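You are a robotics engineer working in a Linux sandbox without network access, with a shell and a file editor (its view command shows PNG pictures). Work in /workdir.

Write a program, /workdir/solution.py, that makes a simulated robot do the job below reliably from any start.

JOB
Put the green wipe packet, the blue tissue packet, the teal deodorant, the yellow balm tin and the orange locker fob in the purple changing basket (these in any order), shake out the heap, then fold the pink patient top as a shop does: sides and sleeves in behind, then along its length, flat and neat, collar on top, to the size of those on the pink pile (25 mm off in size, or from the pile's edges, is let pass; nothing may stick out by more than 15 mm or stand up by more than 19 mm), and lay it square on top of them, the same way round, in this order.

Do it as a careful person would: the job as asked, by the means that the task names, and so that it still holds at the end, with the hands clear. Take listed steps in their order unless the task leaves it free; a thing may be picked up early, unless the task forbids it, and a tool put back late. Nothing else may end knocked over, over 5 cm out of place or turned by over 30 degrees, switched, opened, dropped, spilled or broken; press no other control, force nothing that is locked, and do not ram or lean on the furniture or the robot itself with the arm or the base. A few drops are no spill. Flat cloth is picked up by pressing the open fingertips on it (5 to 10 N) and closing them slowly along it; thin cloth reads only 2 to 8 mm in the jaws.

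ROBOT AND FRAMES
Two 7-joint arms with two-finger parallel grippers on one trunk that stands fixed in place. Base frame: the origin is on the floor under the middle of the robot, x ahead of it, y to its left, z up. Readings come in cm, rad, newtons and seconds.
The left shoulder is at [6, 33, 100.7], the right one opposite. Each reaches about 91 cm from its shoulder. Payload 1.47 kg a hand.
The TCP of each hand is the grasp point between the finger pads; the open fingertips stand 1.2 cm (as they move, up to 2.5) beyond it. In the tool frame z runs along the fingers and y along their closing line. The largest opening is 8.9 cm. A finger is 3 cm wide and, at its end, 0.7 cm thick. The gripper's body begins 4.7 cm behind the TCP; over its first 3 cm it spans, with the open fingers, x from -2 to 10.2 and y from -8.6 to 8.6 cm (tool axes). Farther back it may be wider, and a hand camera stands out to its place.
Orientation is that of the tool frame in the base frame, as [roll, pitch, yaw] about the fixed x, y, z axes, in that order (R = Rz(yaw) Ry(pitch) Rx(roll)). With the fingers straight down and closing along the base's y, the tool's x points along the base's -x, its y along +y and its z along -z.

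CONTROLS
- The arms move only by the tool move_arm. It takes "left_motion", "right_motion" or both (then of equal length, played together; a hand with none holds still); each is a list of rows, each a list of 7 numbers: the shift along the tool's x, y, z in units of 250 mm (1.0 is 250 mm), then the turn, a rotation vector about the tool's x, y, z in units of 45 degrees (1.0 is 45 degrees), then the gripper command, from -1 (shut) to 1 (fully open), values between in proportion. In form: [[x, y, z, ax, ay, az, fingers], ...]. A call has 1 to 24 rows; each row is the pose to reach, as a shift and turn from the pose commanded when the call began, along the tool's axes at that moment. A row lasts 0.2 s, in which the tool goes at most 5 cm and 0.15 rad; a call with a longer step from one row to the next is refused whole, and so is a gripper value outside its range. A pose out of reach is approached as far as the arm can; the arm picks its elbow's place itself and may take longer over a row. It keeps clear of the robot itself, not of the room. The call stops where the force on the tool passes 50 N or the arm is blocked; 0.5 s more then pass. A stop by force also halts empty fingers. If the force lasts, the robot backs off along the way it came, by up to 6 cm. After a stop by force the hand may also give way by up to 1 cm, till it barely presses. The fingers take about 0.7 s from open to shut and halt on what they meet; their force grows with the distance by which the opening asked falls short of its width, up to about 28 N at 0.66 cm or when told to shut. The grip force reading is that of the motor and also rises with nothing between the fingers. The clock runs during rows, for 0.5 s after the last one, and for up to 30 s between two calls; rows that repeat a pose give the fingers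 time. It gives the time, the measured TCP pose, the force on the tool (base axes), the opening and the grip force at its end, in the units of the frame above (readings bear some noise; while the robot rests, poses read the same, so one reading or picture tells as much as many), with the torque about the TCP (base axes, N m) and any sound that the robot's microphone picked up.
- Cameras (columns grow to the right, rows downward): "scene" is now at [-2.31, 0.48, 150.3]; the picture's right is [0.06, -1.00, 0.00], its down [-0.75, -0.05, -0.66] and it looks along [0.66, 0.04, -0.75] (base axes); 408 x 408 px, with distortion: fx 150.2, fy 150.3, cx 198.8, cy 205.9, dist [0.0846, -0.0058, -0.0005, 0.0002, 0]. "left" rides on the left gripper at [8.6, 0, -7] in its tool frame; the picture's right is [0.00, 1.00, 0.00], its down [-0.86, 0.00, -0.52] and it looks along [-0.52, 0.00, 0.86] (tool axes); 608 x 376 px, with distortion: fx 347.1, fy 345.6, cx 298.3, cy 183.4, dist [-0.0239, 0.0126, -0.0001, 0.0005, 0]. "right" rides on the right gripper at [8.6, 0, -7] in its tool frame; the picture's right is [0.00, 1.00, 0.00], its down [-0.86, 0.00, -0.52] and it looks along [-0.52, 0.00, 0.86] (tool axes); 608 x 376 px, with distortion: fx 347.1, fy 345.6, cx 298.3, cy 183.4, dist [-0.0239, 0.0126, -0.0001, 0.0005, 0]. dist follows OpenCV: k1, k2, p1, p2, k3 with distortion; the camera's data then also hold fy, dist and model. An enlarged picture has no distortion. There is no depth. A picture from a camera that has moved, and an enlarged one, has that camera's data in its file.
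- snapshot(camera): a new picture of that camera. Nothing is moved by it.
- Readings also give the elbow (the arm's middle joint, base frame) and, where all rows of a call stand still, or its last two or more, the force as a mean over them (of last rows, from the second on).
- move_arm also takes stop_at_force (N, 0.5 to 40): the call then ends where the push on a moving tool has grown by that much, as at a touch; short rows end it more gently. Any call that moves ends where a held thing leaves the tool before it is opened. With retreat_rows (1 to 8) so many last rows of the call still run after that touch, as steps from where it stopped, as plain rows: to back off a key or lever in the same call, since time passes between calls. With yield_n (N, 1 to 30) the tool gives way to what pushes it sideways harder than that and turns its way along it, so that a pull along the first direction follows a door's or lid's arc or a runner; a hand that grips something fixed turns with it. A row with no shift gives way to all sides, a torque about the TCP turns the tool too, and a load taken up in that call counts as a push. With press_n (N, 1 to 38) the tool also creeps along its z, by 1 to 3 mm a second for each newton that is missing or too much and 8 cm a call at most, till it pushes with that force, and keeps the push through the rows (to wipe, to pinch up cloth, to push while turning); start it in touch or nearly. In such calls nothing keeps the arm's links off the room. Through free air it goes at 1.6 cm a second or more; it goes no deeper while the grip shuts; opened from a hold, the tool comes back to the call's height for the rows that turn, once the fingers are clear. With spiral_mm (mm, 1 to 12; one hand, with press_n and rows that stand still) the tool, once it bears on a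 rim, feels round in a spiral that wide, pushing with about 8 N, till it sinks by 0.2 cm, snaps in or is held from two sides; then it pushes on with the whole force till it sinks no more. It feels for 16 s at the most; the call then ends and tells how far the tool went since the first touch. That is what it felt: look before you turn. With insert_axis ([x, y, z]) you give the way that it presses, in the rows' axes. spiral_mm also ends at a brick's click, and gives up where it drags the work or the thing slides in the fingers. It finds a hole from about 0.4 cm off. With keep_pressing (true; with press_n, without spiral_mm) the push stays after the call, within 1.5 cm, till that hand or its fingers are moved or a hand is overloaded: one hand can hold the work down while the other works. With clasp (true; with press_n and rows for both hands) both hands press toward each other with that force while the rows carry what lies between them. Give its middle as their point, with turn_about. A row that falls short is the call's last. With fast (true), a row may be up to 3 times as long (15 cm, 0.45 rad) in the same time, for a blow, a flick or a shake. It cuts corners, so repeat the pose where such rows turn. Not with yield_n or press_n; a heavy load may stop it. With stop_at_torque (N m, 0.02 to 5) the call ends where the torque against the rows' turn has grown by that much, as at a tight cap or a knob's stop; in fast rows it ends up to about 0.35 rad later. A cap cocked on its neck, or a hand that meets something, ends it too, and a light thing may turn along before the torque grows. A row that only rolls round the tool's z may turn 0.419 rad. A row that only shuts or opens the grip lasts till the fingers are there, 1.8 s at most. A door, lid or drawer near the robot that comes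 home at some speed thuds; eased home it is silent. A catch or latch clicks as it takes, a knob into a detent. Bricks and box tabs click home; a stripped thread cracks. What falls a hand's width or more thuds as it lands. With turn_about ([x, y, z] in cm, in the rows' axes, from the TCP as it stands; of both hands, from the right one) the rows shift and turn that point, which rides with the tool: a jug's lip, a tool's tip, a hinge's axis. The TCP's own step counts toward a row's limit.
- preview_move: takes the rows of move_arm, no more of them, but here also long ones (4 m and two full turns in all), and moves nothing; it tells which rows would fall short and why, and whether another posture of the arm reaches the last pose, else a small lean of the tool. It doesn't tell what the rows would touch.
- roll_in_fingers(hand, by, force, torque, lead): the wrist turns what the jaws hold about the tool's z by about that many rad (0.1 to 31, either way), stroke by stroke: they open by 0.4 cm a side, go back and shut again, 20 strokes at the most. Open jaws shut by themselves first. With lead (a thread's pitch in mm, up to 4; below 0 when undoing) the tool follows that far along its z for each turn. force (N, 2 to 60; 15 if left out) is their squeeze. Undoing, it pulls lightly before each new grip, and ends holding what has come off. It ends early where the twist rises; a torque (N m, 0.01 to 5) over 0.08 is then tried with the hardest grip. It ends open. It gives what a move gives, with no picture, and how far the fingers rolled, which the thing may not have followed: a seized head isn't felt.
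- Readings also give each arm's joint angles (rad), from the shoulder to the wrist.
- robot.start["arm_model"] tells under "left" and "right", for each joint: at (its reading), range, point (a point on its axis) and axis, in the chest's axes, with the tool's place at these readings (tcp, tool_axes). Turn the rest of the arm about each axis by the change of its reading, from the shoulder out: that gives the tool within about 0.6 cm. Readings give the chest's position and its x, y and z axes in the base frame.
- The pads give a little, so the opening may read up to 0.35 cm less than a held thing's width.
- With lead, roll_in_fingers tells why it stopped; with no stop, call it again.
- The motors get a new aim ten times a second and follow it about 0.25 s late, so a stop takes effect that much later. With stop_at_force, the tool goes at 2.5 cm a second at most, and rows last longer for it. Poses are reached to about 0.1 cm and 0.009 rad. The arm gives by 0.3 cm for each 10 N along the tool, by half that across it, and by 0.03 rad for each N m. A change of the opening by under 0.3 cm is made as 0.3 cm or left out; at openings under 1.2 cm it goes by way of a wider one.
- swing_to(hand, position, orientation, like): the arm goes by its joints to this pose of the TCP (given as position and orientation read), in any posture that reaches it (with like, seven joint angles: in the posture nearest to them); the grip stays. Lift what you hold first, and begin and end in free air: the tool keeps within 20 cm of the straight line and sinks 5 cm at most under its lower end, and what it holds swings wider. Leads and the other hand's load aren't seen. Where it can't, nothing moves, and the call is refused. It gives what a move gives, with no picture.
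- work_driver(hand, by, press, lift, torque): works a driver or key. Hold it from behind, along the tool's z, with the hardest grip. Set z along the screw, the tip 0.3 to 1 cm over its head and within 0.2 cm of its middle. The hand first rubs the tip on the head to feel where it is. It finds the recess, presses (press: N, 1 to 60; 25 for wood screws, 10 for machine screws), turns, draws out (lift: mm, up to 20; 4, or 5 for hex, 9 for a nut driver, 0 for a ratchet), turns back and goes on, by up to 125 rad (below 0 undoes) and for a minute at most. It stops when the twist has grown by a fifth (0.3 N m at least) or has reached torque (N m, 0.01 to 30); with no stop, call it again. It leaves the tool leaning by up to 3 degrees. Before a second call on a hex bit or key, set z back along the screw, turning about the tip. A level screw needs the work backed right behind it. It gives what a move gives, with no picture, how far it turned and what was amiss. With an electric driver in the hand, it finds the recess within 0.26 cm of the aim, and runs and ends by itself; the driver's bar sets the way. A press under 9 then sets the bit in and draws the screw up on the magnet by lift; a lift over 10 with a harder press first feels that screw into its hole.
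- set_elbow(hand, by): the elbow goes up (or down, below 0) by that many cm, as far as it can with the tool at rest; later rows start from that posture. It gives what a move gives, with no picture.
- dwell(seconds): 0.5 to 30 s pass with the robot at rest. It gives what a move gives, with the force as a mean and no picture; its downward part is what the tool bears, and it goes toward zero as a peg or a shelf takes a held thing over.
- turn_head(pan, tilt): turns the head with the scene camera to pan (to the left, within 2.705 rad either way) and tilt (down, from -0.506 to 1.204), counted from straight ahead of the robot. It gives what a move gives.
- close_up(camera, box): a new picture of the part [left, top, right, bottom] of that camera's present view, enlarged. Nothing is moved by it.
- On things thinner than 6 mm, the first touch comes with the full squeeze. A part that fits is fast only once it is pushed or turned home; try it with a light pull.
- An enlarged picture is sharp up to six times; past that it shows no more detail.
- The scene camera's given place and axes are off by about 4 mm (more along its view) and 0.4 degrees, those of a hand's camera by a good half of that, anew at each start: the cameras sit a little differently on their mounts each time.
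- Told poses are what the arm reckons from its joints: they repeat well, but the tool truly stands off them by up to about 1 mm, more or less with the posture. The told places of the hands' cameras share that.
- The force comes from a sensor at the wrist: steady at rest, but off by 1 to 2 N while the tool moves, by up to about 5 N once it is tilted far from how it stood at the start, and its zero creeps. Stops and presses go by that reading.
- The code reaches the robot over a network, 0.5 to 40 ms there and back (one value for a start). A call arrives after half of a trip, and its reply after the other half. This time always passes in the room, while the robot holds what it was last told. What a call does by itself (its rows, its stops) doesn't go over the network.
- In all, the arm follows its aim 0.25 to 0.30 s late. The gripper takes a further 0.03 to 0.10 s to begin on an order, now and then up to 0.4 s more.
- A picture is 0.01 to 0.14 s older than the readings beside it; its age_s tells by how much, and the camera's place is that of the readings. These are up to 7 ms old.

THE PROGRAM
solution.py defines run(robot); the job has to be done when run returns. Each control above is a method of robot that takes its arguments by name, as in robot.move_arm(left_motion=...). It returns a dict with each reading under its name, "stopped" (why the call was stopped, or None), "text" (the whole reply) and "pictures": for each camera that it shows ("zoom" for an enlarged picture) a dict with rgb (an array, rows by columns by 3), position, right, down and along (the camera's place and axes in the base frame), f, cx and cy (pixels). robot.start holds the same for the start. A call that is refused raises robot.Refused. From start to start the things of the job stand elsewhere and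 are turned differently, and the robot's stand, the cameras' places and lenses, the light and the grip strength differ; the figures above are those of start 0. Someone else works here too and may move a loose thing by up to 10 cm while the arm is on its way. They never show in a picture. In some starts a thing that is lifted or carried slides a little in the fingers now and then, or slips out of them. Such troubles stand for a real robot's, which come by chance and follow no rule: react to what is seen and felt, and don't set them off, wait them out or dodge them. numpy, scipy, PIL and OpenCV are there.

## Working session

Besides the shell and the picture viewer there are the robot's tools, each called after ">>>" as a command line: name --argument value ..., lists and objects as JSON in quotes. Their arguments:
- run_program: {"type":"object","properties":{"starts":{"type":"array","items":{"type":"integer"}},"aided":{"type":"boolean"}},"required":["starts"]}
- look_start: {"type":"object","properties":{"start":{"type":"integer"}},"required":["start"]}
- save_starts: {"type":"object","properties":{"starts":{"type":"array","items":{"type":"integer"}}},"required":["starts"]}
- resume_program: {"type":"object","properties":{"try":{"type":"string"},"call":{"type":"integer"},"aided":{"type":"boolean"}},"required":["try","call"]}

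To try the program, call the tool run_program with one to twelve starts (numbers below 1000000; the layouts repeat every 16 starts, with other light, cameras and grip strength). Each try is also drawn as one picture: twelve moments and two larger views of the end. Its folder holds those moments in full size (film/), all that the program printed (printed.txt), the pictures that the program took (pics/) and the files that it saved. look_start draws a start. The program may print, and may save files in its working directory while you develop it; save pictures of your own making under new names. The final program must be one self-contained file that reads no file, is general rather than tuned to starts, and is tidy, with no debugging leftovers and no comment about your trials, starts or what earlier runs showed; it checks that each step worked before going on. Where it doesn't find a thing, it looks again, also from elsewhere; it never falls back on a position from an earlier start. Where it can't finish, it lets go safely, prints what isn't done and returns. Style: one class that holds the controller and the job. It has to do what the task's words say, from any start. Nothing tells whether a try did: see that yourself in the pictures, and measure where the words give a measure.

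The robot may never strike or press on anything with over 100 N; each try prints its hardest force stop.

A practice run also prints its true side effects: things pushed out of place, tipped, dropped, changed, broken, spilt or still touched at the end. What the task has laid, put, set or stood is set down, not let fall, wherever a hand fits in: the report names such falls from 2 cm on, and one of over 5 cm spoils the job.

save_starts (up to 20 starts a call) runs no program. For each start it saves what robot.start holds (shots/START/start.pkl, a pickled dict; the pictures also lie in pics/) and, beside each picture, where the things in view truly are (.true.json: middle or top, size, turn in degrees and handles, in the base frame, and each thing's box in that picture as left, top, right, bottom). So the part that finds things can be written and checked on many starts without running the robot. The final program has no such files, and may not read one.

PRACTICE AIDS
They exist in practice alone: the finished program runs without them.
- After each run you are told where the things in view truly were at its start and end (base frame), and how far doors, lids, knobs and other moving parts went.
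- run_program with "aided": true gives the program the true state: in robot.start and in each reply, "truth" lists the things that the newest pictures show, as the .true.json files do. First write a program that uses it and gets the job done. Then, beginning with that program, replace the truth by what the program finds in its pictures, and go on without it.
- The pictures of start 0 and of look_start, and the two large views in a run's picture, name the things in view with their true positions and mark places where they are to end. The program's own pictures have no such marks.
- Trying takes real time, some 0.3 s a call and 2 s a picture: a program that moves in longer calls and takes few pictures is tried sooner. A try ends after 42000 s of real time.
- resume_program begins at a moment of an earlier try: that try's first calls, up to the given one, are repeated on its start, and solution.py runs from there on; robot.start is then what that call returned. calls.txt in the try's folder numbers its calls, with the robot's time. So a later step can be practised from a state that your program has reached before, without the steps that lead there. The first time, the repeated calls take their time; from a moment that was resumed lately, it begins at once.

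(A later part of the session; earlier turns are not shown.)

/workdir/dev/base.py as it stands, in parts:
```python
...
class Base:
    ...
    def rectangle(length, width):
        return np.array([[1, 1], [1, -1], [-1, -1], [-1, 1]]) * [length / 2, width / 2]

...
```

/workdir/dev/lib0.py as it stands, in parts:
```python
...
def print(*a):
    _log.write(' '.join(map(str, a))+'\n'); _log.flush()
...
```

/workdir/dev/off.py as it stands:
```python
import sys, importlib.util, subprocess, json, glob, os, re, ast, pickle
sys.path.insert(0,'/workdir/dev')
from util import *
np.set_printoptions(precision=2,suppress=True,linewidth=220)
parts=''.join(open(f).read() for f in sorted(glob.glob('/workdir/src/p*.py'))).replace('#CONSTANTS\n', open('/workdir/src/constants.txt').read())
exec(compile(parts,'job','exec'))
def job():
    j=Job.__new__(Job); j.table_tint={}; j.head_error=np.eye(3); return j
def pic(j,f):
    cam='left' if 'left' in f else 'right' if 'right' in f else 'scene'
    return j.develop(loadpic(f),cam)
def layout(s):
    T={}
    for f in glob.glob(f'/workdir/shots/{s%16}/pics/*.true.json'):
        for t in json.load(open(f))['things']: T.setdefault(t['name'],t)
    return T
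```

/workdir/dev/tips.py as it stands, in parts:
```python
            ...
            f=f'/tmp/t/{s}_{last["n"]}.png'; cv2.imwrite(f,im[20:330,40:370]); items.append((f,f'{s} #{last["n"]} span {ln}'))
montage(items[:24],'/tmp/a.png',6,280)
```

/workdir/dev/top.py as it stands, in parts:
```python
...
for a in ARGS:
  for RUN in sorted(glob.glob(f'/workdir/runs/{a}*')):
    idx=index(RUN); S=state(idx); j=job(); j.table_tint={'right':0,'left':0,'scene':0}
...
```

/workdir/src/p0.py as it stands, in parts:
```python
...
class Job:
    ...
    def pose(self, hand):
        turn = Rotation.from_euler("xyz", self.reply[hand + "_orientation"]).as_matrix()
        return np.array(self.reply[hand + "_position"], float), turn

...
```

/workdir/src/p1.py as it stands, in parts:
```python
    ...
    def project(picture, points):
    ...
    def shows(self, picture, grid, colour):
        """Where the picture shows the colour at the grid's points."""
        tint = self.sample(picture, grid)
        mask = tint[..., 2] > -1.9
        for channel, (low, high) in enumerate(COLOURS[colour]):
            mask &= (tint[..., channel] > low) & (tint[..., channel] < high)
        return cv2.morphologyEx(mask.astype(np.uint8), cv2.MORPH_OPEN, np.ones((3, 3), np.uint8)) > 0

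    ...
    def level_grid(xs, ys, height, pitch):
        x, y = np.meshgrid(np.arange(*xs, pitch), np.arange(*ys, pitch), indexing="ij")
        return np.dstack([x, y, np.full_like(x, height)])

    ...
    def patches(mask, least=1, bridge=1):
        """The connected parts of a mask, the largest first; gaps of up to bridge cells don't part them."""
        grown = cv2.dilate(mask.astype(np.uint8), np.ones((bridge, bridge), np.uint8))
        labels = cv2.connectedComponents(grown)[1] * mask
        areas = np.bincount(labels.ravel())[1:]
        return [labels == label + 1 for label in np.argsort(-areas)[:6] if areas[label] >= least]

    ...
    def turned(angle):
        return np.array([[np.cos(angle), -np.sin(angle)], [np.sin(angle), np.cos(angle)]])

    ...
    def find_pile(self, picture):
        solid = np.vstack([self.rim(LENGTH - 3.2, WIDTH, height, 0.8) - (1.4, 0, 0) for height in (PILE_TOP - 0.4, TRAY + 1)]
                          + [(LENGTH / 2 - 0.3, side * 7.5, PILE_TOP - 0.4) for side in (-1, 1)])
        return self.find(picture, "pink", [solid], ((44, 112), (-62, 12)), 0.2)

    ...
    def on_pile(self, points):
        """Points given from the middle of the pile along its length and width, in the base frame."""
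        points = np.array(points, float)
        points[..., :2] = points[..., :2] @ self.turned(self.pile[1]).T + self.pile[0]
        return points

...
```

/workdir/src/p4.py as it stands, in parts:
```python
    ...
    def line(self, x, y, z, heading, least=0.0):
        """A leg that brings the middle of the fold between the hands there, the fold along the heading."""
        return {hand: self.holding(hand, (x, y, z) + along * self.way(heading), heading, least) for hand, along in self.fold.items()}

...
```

View /workdir/runs/033_start800/film.png

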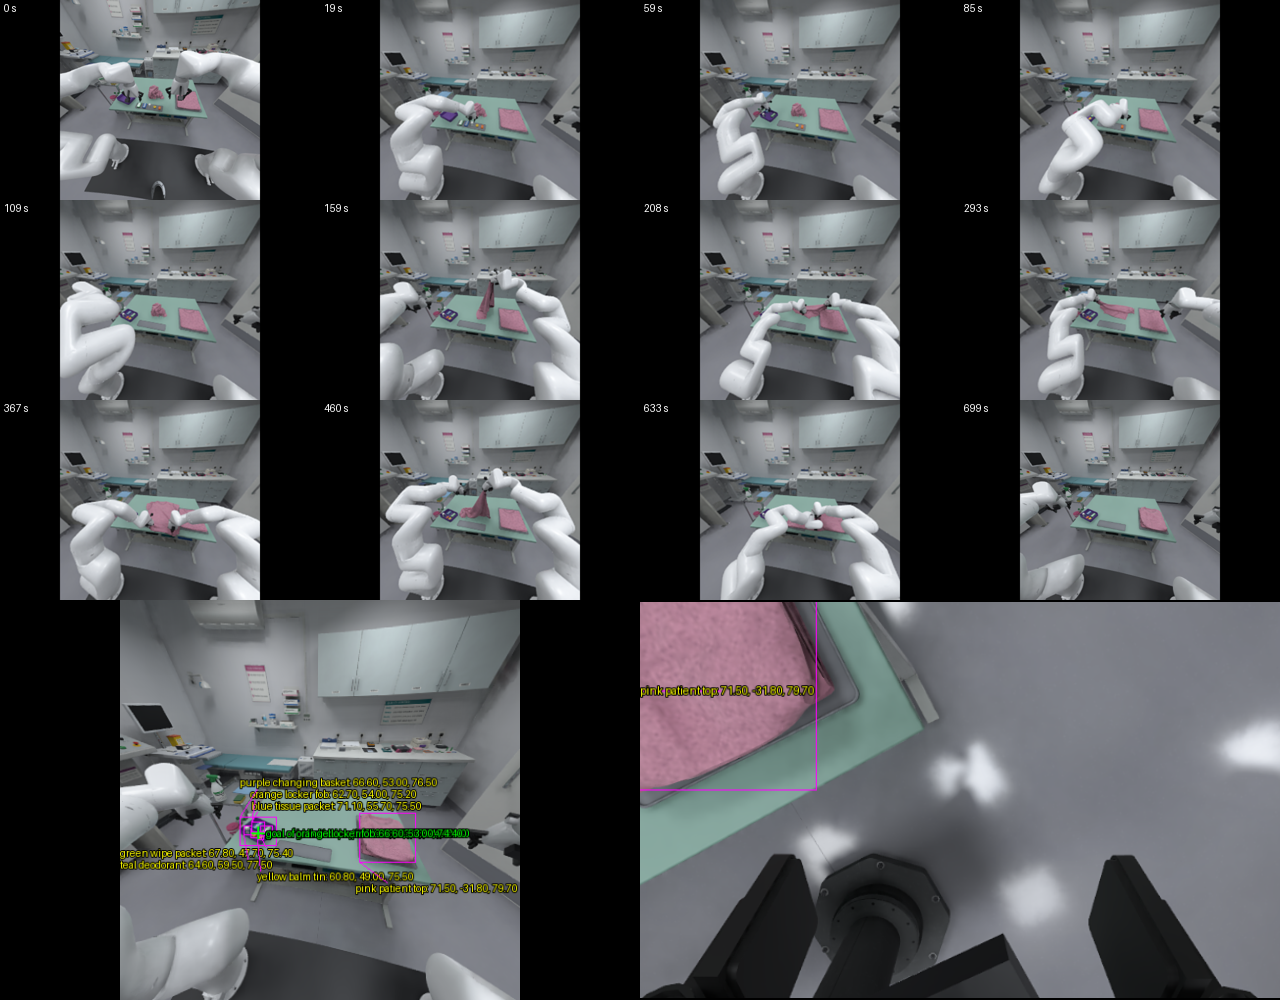

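```bash
cd /workdir/dev && cat > fin.py <<'EOF'
# usage: fin.py RUN... : rectified end pictures and height maps of final-build runs
import sys; ARGS=sys.argv[1:]
from off import *
def heights(j,files,c,ang,pitch=0.15):
    g0=j.level_grid((-24,24),(-20,20),0,pitch); xy=g0[...,:2]@j.turned(ang).T+c; P=[pic(j,f) for f in files]
    L=[np.log(cv2.GaussianBlur(cv2.imread(f).astype(np.float32).mean(2),(0,0),0.7)+4) for f in files]; L=[np.clip(l-cv2.GaussianBlur(l,(0,0),4),-.08,.08) for l in L]
    zs=np.arange(74,85,0.15); sc=[]
    for z in zs:
        g=np.dstack([xy,np.full(xy.shape[:2],z)]); a,b=[cv2.remap(l,j.project(p,g).astype(np.float32),None,cv2.INTER_LINEAR) for l,p in zip(L,P)]
        B=lambda v:cv2.GaussianBlur(v,(0,0),4.5); sc.append(B(a*b)/np.sqrt(B(a*a)*B(b*b)+1e-12))
    sc=np.array(sc); H=zs[sc.argmax(0)]; g=np.dstack([xy,H])
    ims=[cv2.remap(cv2.imread(f),j.project(p,g).astype(np.float32),None,cv2.INTER_LINEAR) for f,p in zip(files,P)]
    pink=np.all([im[...,2].astype(int)>im[...,1].astype(int)+25 for im in ims],0)&(sc.max(0)>0.45)
    return g0,H,pink,ims[0]
A=[];B=[]
for a in ARGS:
  for RUN in sorted(glob.glob(f'/workdir/runs/{a}*')):
    s=int(RUN.split('start')[1]); j=job()
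    R=sorted(glob.glob(RUN+'/pics/*_right.png'),key=lambda f:int(os.path.basename(f).split('_')[0]))
    first=[f for f in R if not os.path.basename(f).startswith('000')][0]
    pile=j.find_pile(pic(j,first)); c,ang=pile[0],pile[1]
    print(os.path.basename(RUN),'pile',c,np.degrees(ang).round(1),'misfit',round(pile[2],2),[os.path.basename(f) for f in R[-2:]])
    p=pic(j,R[-2]); g=j.level_grid((-25,25),(-21,21),79.2,0.1); g=np.dstack([g[...,:2]@j.turned(ang).T+c,g[...,2]])
    im=np.ascontiguousarray(cv2.remap(cv2.imread(R[-2]),j.project(p,g).astype(np.float32),None,cv2.INTER_LINEAR)[::-1,::-1])
    px=lambda q:(int((21-q[1])*10),int((25-q[0])*10))
    for m,col in((0,(0,255,0)),(2.5,(0,255,255))): cv2.rectangle(im,px((18.6+m,14.3+m)),px((-18.6-m,-14.3-m)),col,1)
    cv2.putText(im,str(s),(3,16),0,0.6,(0,0,0),2); A.append(im)
    g0,H,pink,im=heights(j,R[-2:],c,ang)
    v=cv2.applyColorMap(np.clip((H-78.3)/4.5*255,0,255).astype(np.uint8),cv2.COLORMAP_JET); v[~pink]=im[~pink]//2
    v=cv2.resize(np.ascontiguousarray(v[::-1,::-1]),None,fx=1.5,fy=1.5); px=lambda q:(int((20-q[1])*10),int((24-q[0])*10))
    cv2.rectangle(v,px((18.6,14.3)),px((-18.6,-14.3)),(255,255,255),1)
    h=H[pink]-78.3; msg=f"{s} med {np.median(h):.1f} p90 {np.percentile(h,90):.1f} p99 {np.percentile(h,99):.1f}"
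    cv2.putText(v,msg,(3,13),0,0.5,(255,255,255),1); print('   ',msg); B.append(v)
for L,f in((A,'/tmp/a.png'),(B,'/tmp/b.png')):
    n=min(4,len(L))
    while len(L)%n: L.append(L[0]*0)
    cv2.imwrite(f,np.vstack([np.hstack(L[i:i+n]) for i in range(0,len(L),n)]))
EOF
python3 fin.py 033
```

```text
033_start800 pile [ 74.56 -31.67] -1.8 misfit 0.35 ['400_right.png', '402_right.png']
    800 med 2.2 p90 3.2 p99 3.8
033_start801 pile [ 71.99 -18.9 ] 8.8 misfit 0.49 ['313_right.png', '315_right.png']
    801 med 2.2 p90 2.6 p99 2.9
033_start802 pile [ 69.97 -24.85] 1.4 misfit 0.48 ['258_right.png', '260_right.png']
    802 med 1.9 p90 2.5 p99 2.8
033_start803 pile [ 71.18 -23.13] -2.5 misfit 0.53 ['279_right.png', '281_right.png']
    803 med 1.9 p90 2.5 p99 2.9
033_start804 pile [ 72.59 -24.92] 4.3 misfit 0.48 ['313_right.png', '315_right.png']
    804 med 1.9 p90 2.8 p99 3.2
033_start805 pile [ 75.33 -28.33] -3.6 misfit 0.36 ['252_right.png', '254_right.png']
    805 med 2.2 p90 2.9 p99 3.2
033_start806 pile [ 71.65 -29.65] 6.0 misfit 0.39 ['264_right.png', '266_right.png']
    806 med 2.0 p90 2.6 p99 3.1
033_start807 pile [ 74.95 -29.49] -3.5 misfit 0.48 ['289_right.png', '291_right.png']
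    807 med 1.7 p90 2.3 p99 2.8
033_start808 pile [ 72.17 -30.95] 0.6 misfit 0.26 ['250_right.png', '252_right.png']
    808 med 2.3 p90 3.1 p99 3.4
033_start809 pile [ 72.67 -30.49] -1.7 misfit 0.56 ['744_right.png', '746_right.png']
    809 med 1.7 p90 2.3 p99 2.9
033_start810 pile [ 74.38 -21.53] 1.9 misfit 0.45 ['265_right.png', '267_right.png']
    810 med 1.3 p90 1.9 p99 2.5
033_start811 pile [ 75.31 -24.15] 10.9 misfit 0.44 ['274_right.png', '276_right.png']
    811 med 1.3 p90 1.9 p99 2.6
```

View /tmp/a.png

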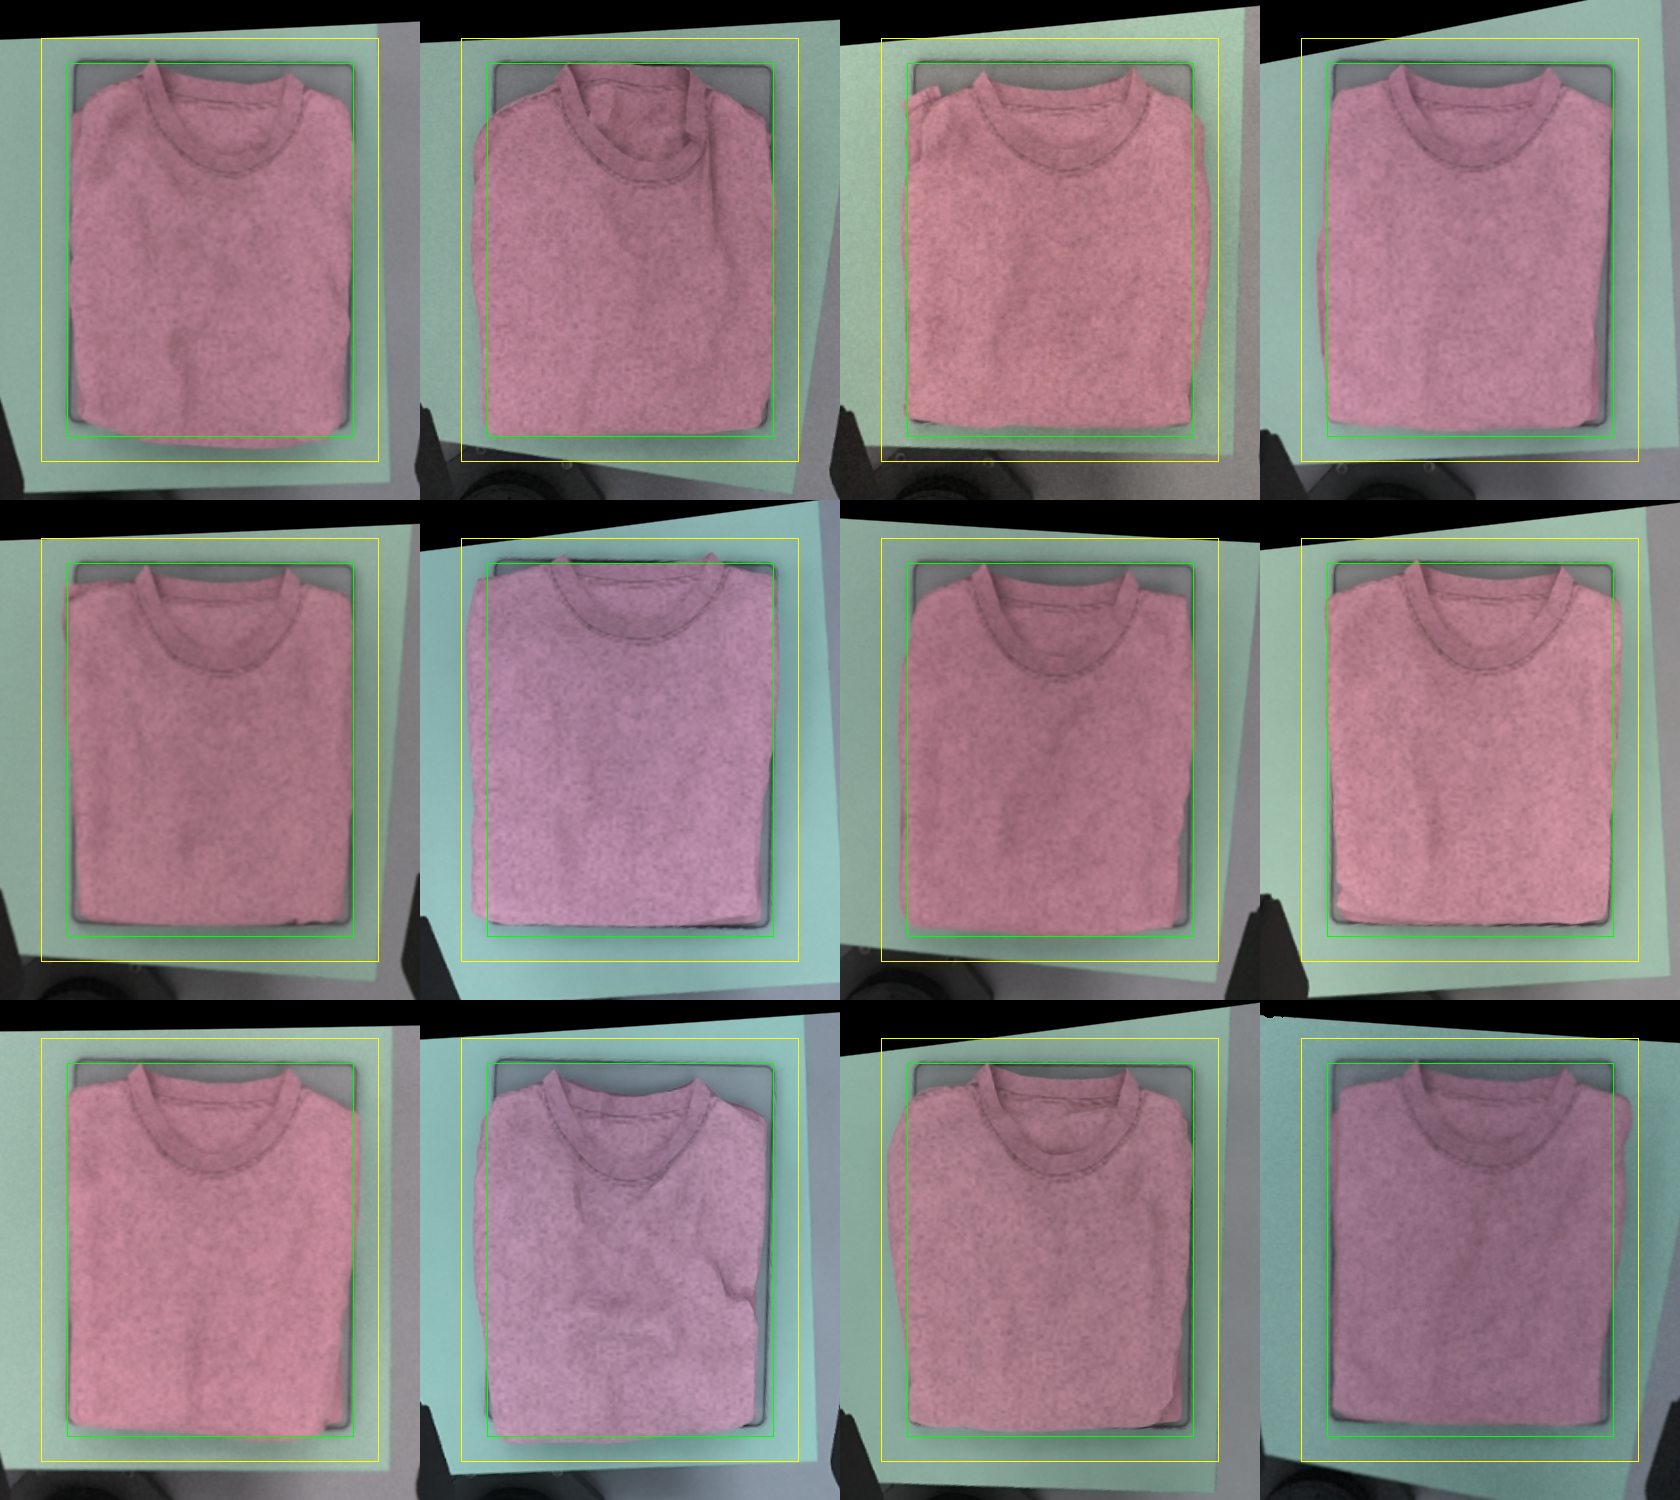

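View /tmp/b.png

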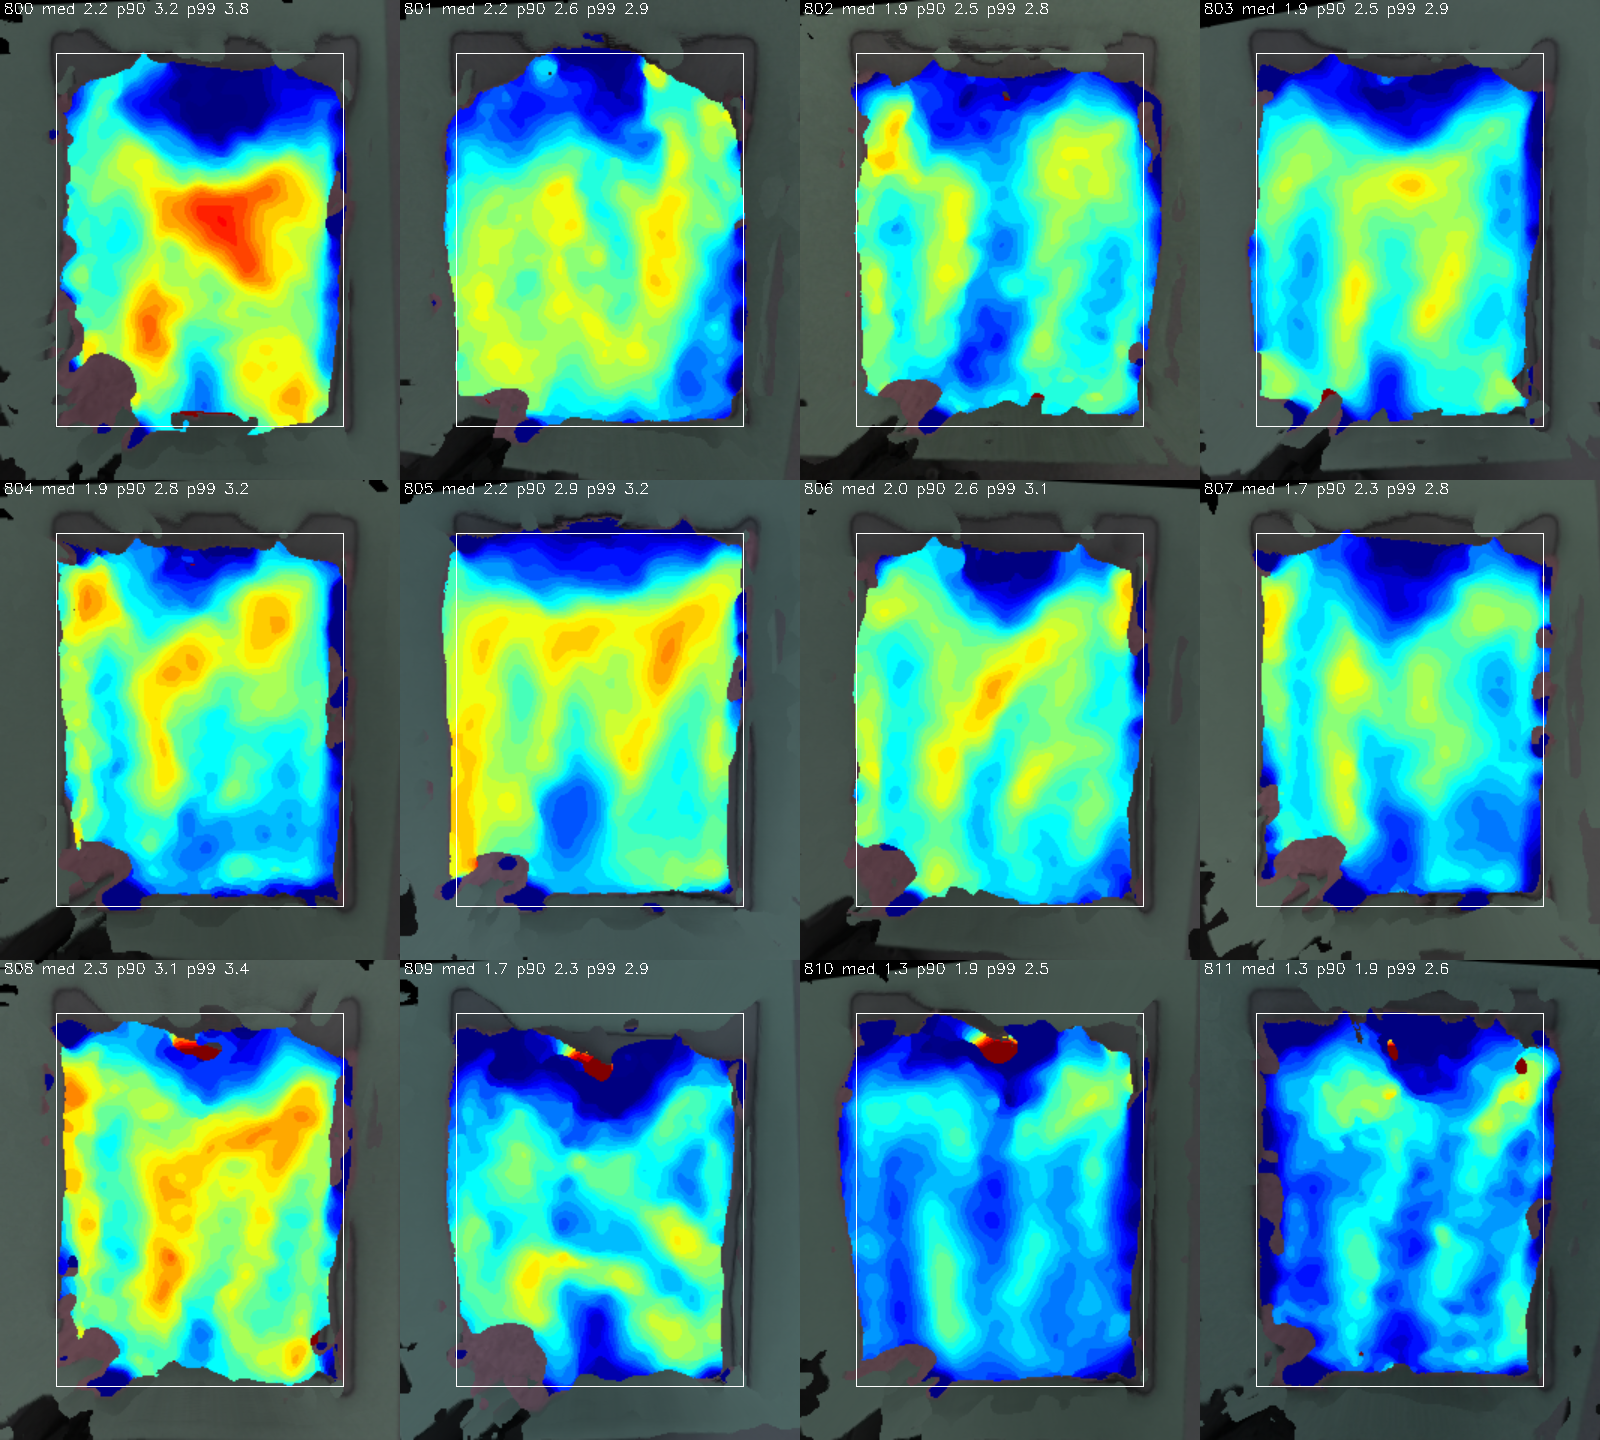

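```bash
cd /workdir/dev && cat > fin2.py <<'EOF'
# usage: fin2.py RUN... : outline of the folded top against the true pile
import sys; ARGS=sys.argv[1:]
from off import *
A=[]
for a in ARGS:
  for RUN in sorted(glob.glob(f'/workdir/runs/{a}*')):
    s=int(RUN.split('start')[1]); j=job()
    R=sorted(glob.glob(RUN+'/pics/*_right.png'),key=lambda f:int(os.path.basename(f).split('_')[0]))
    first=[f for f in R if not os.path.basename(f).startswith('000')][0]
    p0=pic(j,first); j.pile=j.find_pile(p0)
    def outline(p,z):
        L=j.level_grid((-25,25),(-21,21),z,0.1); m=j.patches(j.shows(p,j.on_pile(L),'pink'))[0]; return L[m][:,:2]
    o0=outline(p0,77.6); o=outline(pic(j,R[-2]),78.9)
    r0=cv2.minAreaRect(o0.astype(np.float32)); r=cv2.minAreaRect(o.astype(np.float32))
    print(s,'pile u',o0[:,0].min().round(1),o0[:,0].max().round(1),'v',o0[:,1].min().round(1),o0[:,1].max().round(1),'| top u',o[:,0].min().round(1),o[:,0].max().round(1),'v',o[:,1].min().round(1),o[:,1].max().round(1),'size',np.ptp(o,axis=0).round(1),'minrect',np.round(sorted(r[1]),1), 'cam',((pic(j,R[-2])['position'][:2]-j.pile[0])@j.turned(j.pile[1])).round(1),pic(j,R[-2])['position'][2].round(1))
EOF
python3 fin2.py 033
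python3 - <<'EOF'
import sys; sys.path.insert(0,'/workdir/dev')
from off import *
for s in range(12):
    T={}
    for f in glob.glob(f'/workdir/shots/{s}/pics/*.true.json'):
        for t in json.load(open(f))['things']:
            if 'folded' in t['name']: T[tuple(t['middle'])]=t
    print(s,[{k:v for k,v in t.items() if k not in('box','name')} for t in T.values()])
EOF
```

```text
800 pile u -18.2 17.6 v -14.3 14.3 | top u -20.0 18.9 v -14.7 14.1 size [38.9 28.8] minrect [28.7 38.5] cam [-0.5 -0.3] 130.0
801 pile u -18.0 17.5 v -14.1 14.2 | top u -18.8 18.8 v -14.7 15.8 size [37.6 30.5] minrect [30.5 37.6] cam [-0.6 -0.1] 130.0
802 pile u -18.1 17.5 v -14.1 14.1 | top u -17.9 18.1 v -16.1 14.7 size [36.  30.8] minrect [30.8 36. ] cam [-0.3 -0.2] 130.2
803 pile u -18.1 17.4 v -14.2 14.2 | top u -18.2 18.6 v -14.3 15.2 size [36.8 29.5] minrect [29.1 36.7] cam [-0.7 -0.1] 130.1
804 pile u -18.0 17.6 v -14.2 14.2 | top u -17.7 18.4 v -14.4 14.7 size [36.1 29.1] minrect [29.1 36.1] cam [-0.6 -0.3] 130.0
805 pile u -18.2 17.6 v -14.4 14.2 | top u -17.8 19.6 v -14.9 16.3 size [37.4 31.2] minrect [31.2 37.4] cam [-0.6 -0.4] 130.0
806 pile u -18.1 17.6 v -14.3 14.2 | top u -18.8 18.6 v -14.8 15.1 size [37.4 29.9] minrect [29.8 37.1] cam [-0.6 -0.2] 130.0
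807 pile u -18.1 17.5 v -14.2 14.2 | top u -17.6 18.9 v -15.2 14.4 size [36.5 29.6] minrect [29.6 36.5] cam [-0.6  0. ] 130.1
808 pile u -18.3 17.7 v -14.4 14.3 | top u -19.2 18.7 v -15.0 14.3 size [37.9 29.3] minrect [29.7 37.4] cam [-0.7 -0.1] 130.0
809 pile u -18.1 17.3 v -14.2 14.1 | top u -19.4 18.0 v -13.8 15.6 size [37.4 29.4] minrect [29.3 37.5] cam [-0.6 -0.1] 130.2
810 pile u -18.2 17.5 v -14.2 14.2 | top u -18.2 18.6 v -14.4 16.2 size [36.8 30.6] minrect [30.6 36.7] cam [-0.8 -0.3] 130.0
811 pile u -18.1 17.6 v -14.2 14.2 | top u -17.6 18.9 v -16.2 13.9 size [36.5 30.1] minrect [30.1 36.3] cam [-0.5  0. ] 130.1
0 []
1 []Traceback (most recent call last):
  File "<stdin>", line 7, in <module>
KeyError: 'middle'
```

```bash
cd /workdir/dev && cat > fin3.py <<'EOF'
import sys; ARGS=sys.argv[1:]
from off import *
A=[]
for a in ARGS:
  for RUN in sorted(glob.glob(f'/workdir/runs/{a}*')):
    s=int(RUN.split('start')[1]); j=job()
    R=sorted(glob.glob(RUN+'/pics/*_right.png'),key=lambda f:int(os.path.basename(f).split('_')[0]))
    first=[f for f in R if not os.path.basename(f).startswith('000')][0]
    j.pile=j.find_pile(pic(j,first)); col=[]
    for f in R[-2:]:
        g=j.on_pile(j.level_grid((-22,22),(-19,19),79.0,1/14))
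        im=np.ascontiguousarray(cv2.remap(cv2.imread(f),j.project(pic(j,f),g).astype(np.float32),None,cv2.INTER_CUBIC)[::-1,::-1])
        m=np.median(im[200:400,200:300].reshape(-1,3),0); im=np.clip((im-m)*2.2+m,0,255).astype(np.uint8)
        for v in range(-19,20): cv2.line(im,(int((19-v)*14),0),(int((19-v)*14),12 if v%5==0 else 5),(0,0,0),1)
        cv2.putText(im,str(s),(3,36),0,0.6,(0,0,0),2); col.append(im)
    A.append(np.vstack(col))
cv2.imwrite('/tmp/a.png',np.hstack(A))
EOF
python3 fin3.py 033_start802 033_start810 033_start811
```

```text
(no output)
```

View /tmp/a.png

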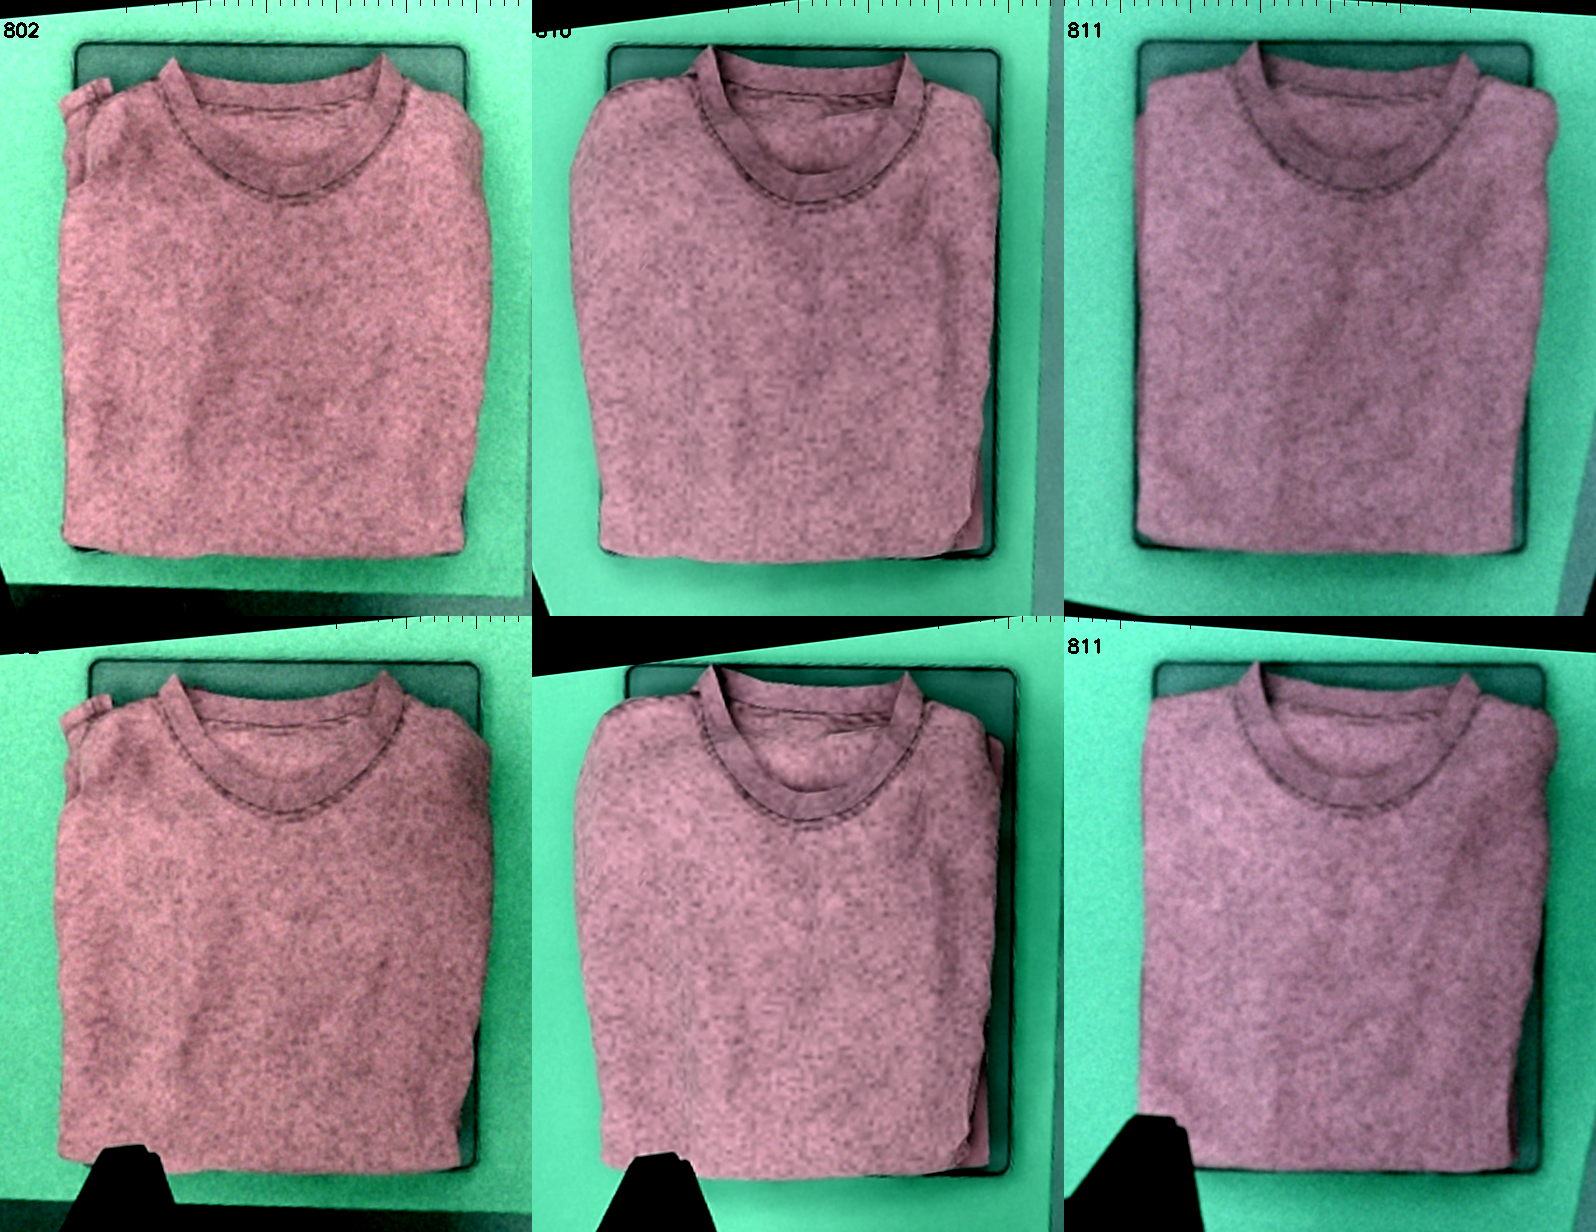

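```bash
cd /workdir/dev && python3 fin3.py 033_start800 033_start801 033_start809 && cp /tmp/a.png /tmp/a1.png && python3 fin3.py 033_start803 033_start804 033_start805 && cp /tmp/a.png /tmp/a2.png && python3 fin3.py 033_start806 033_start807 033_start808 && cp /tmp/a.png /tmp/a3.png
```

```text
(no output)
```

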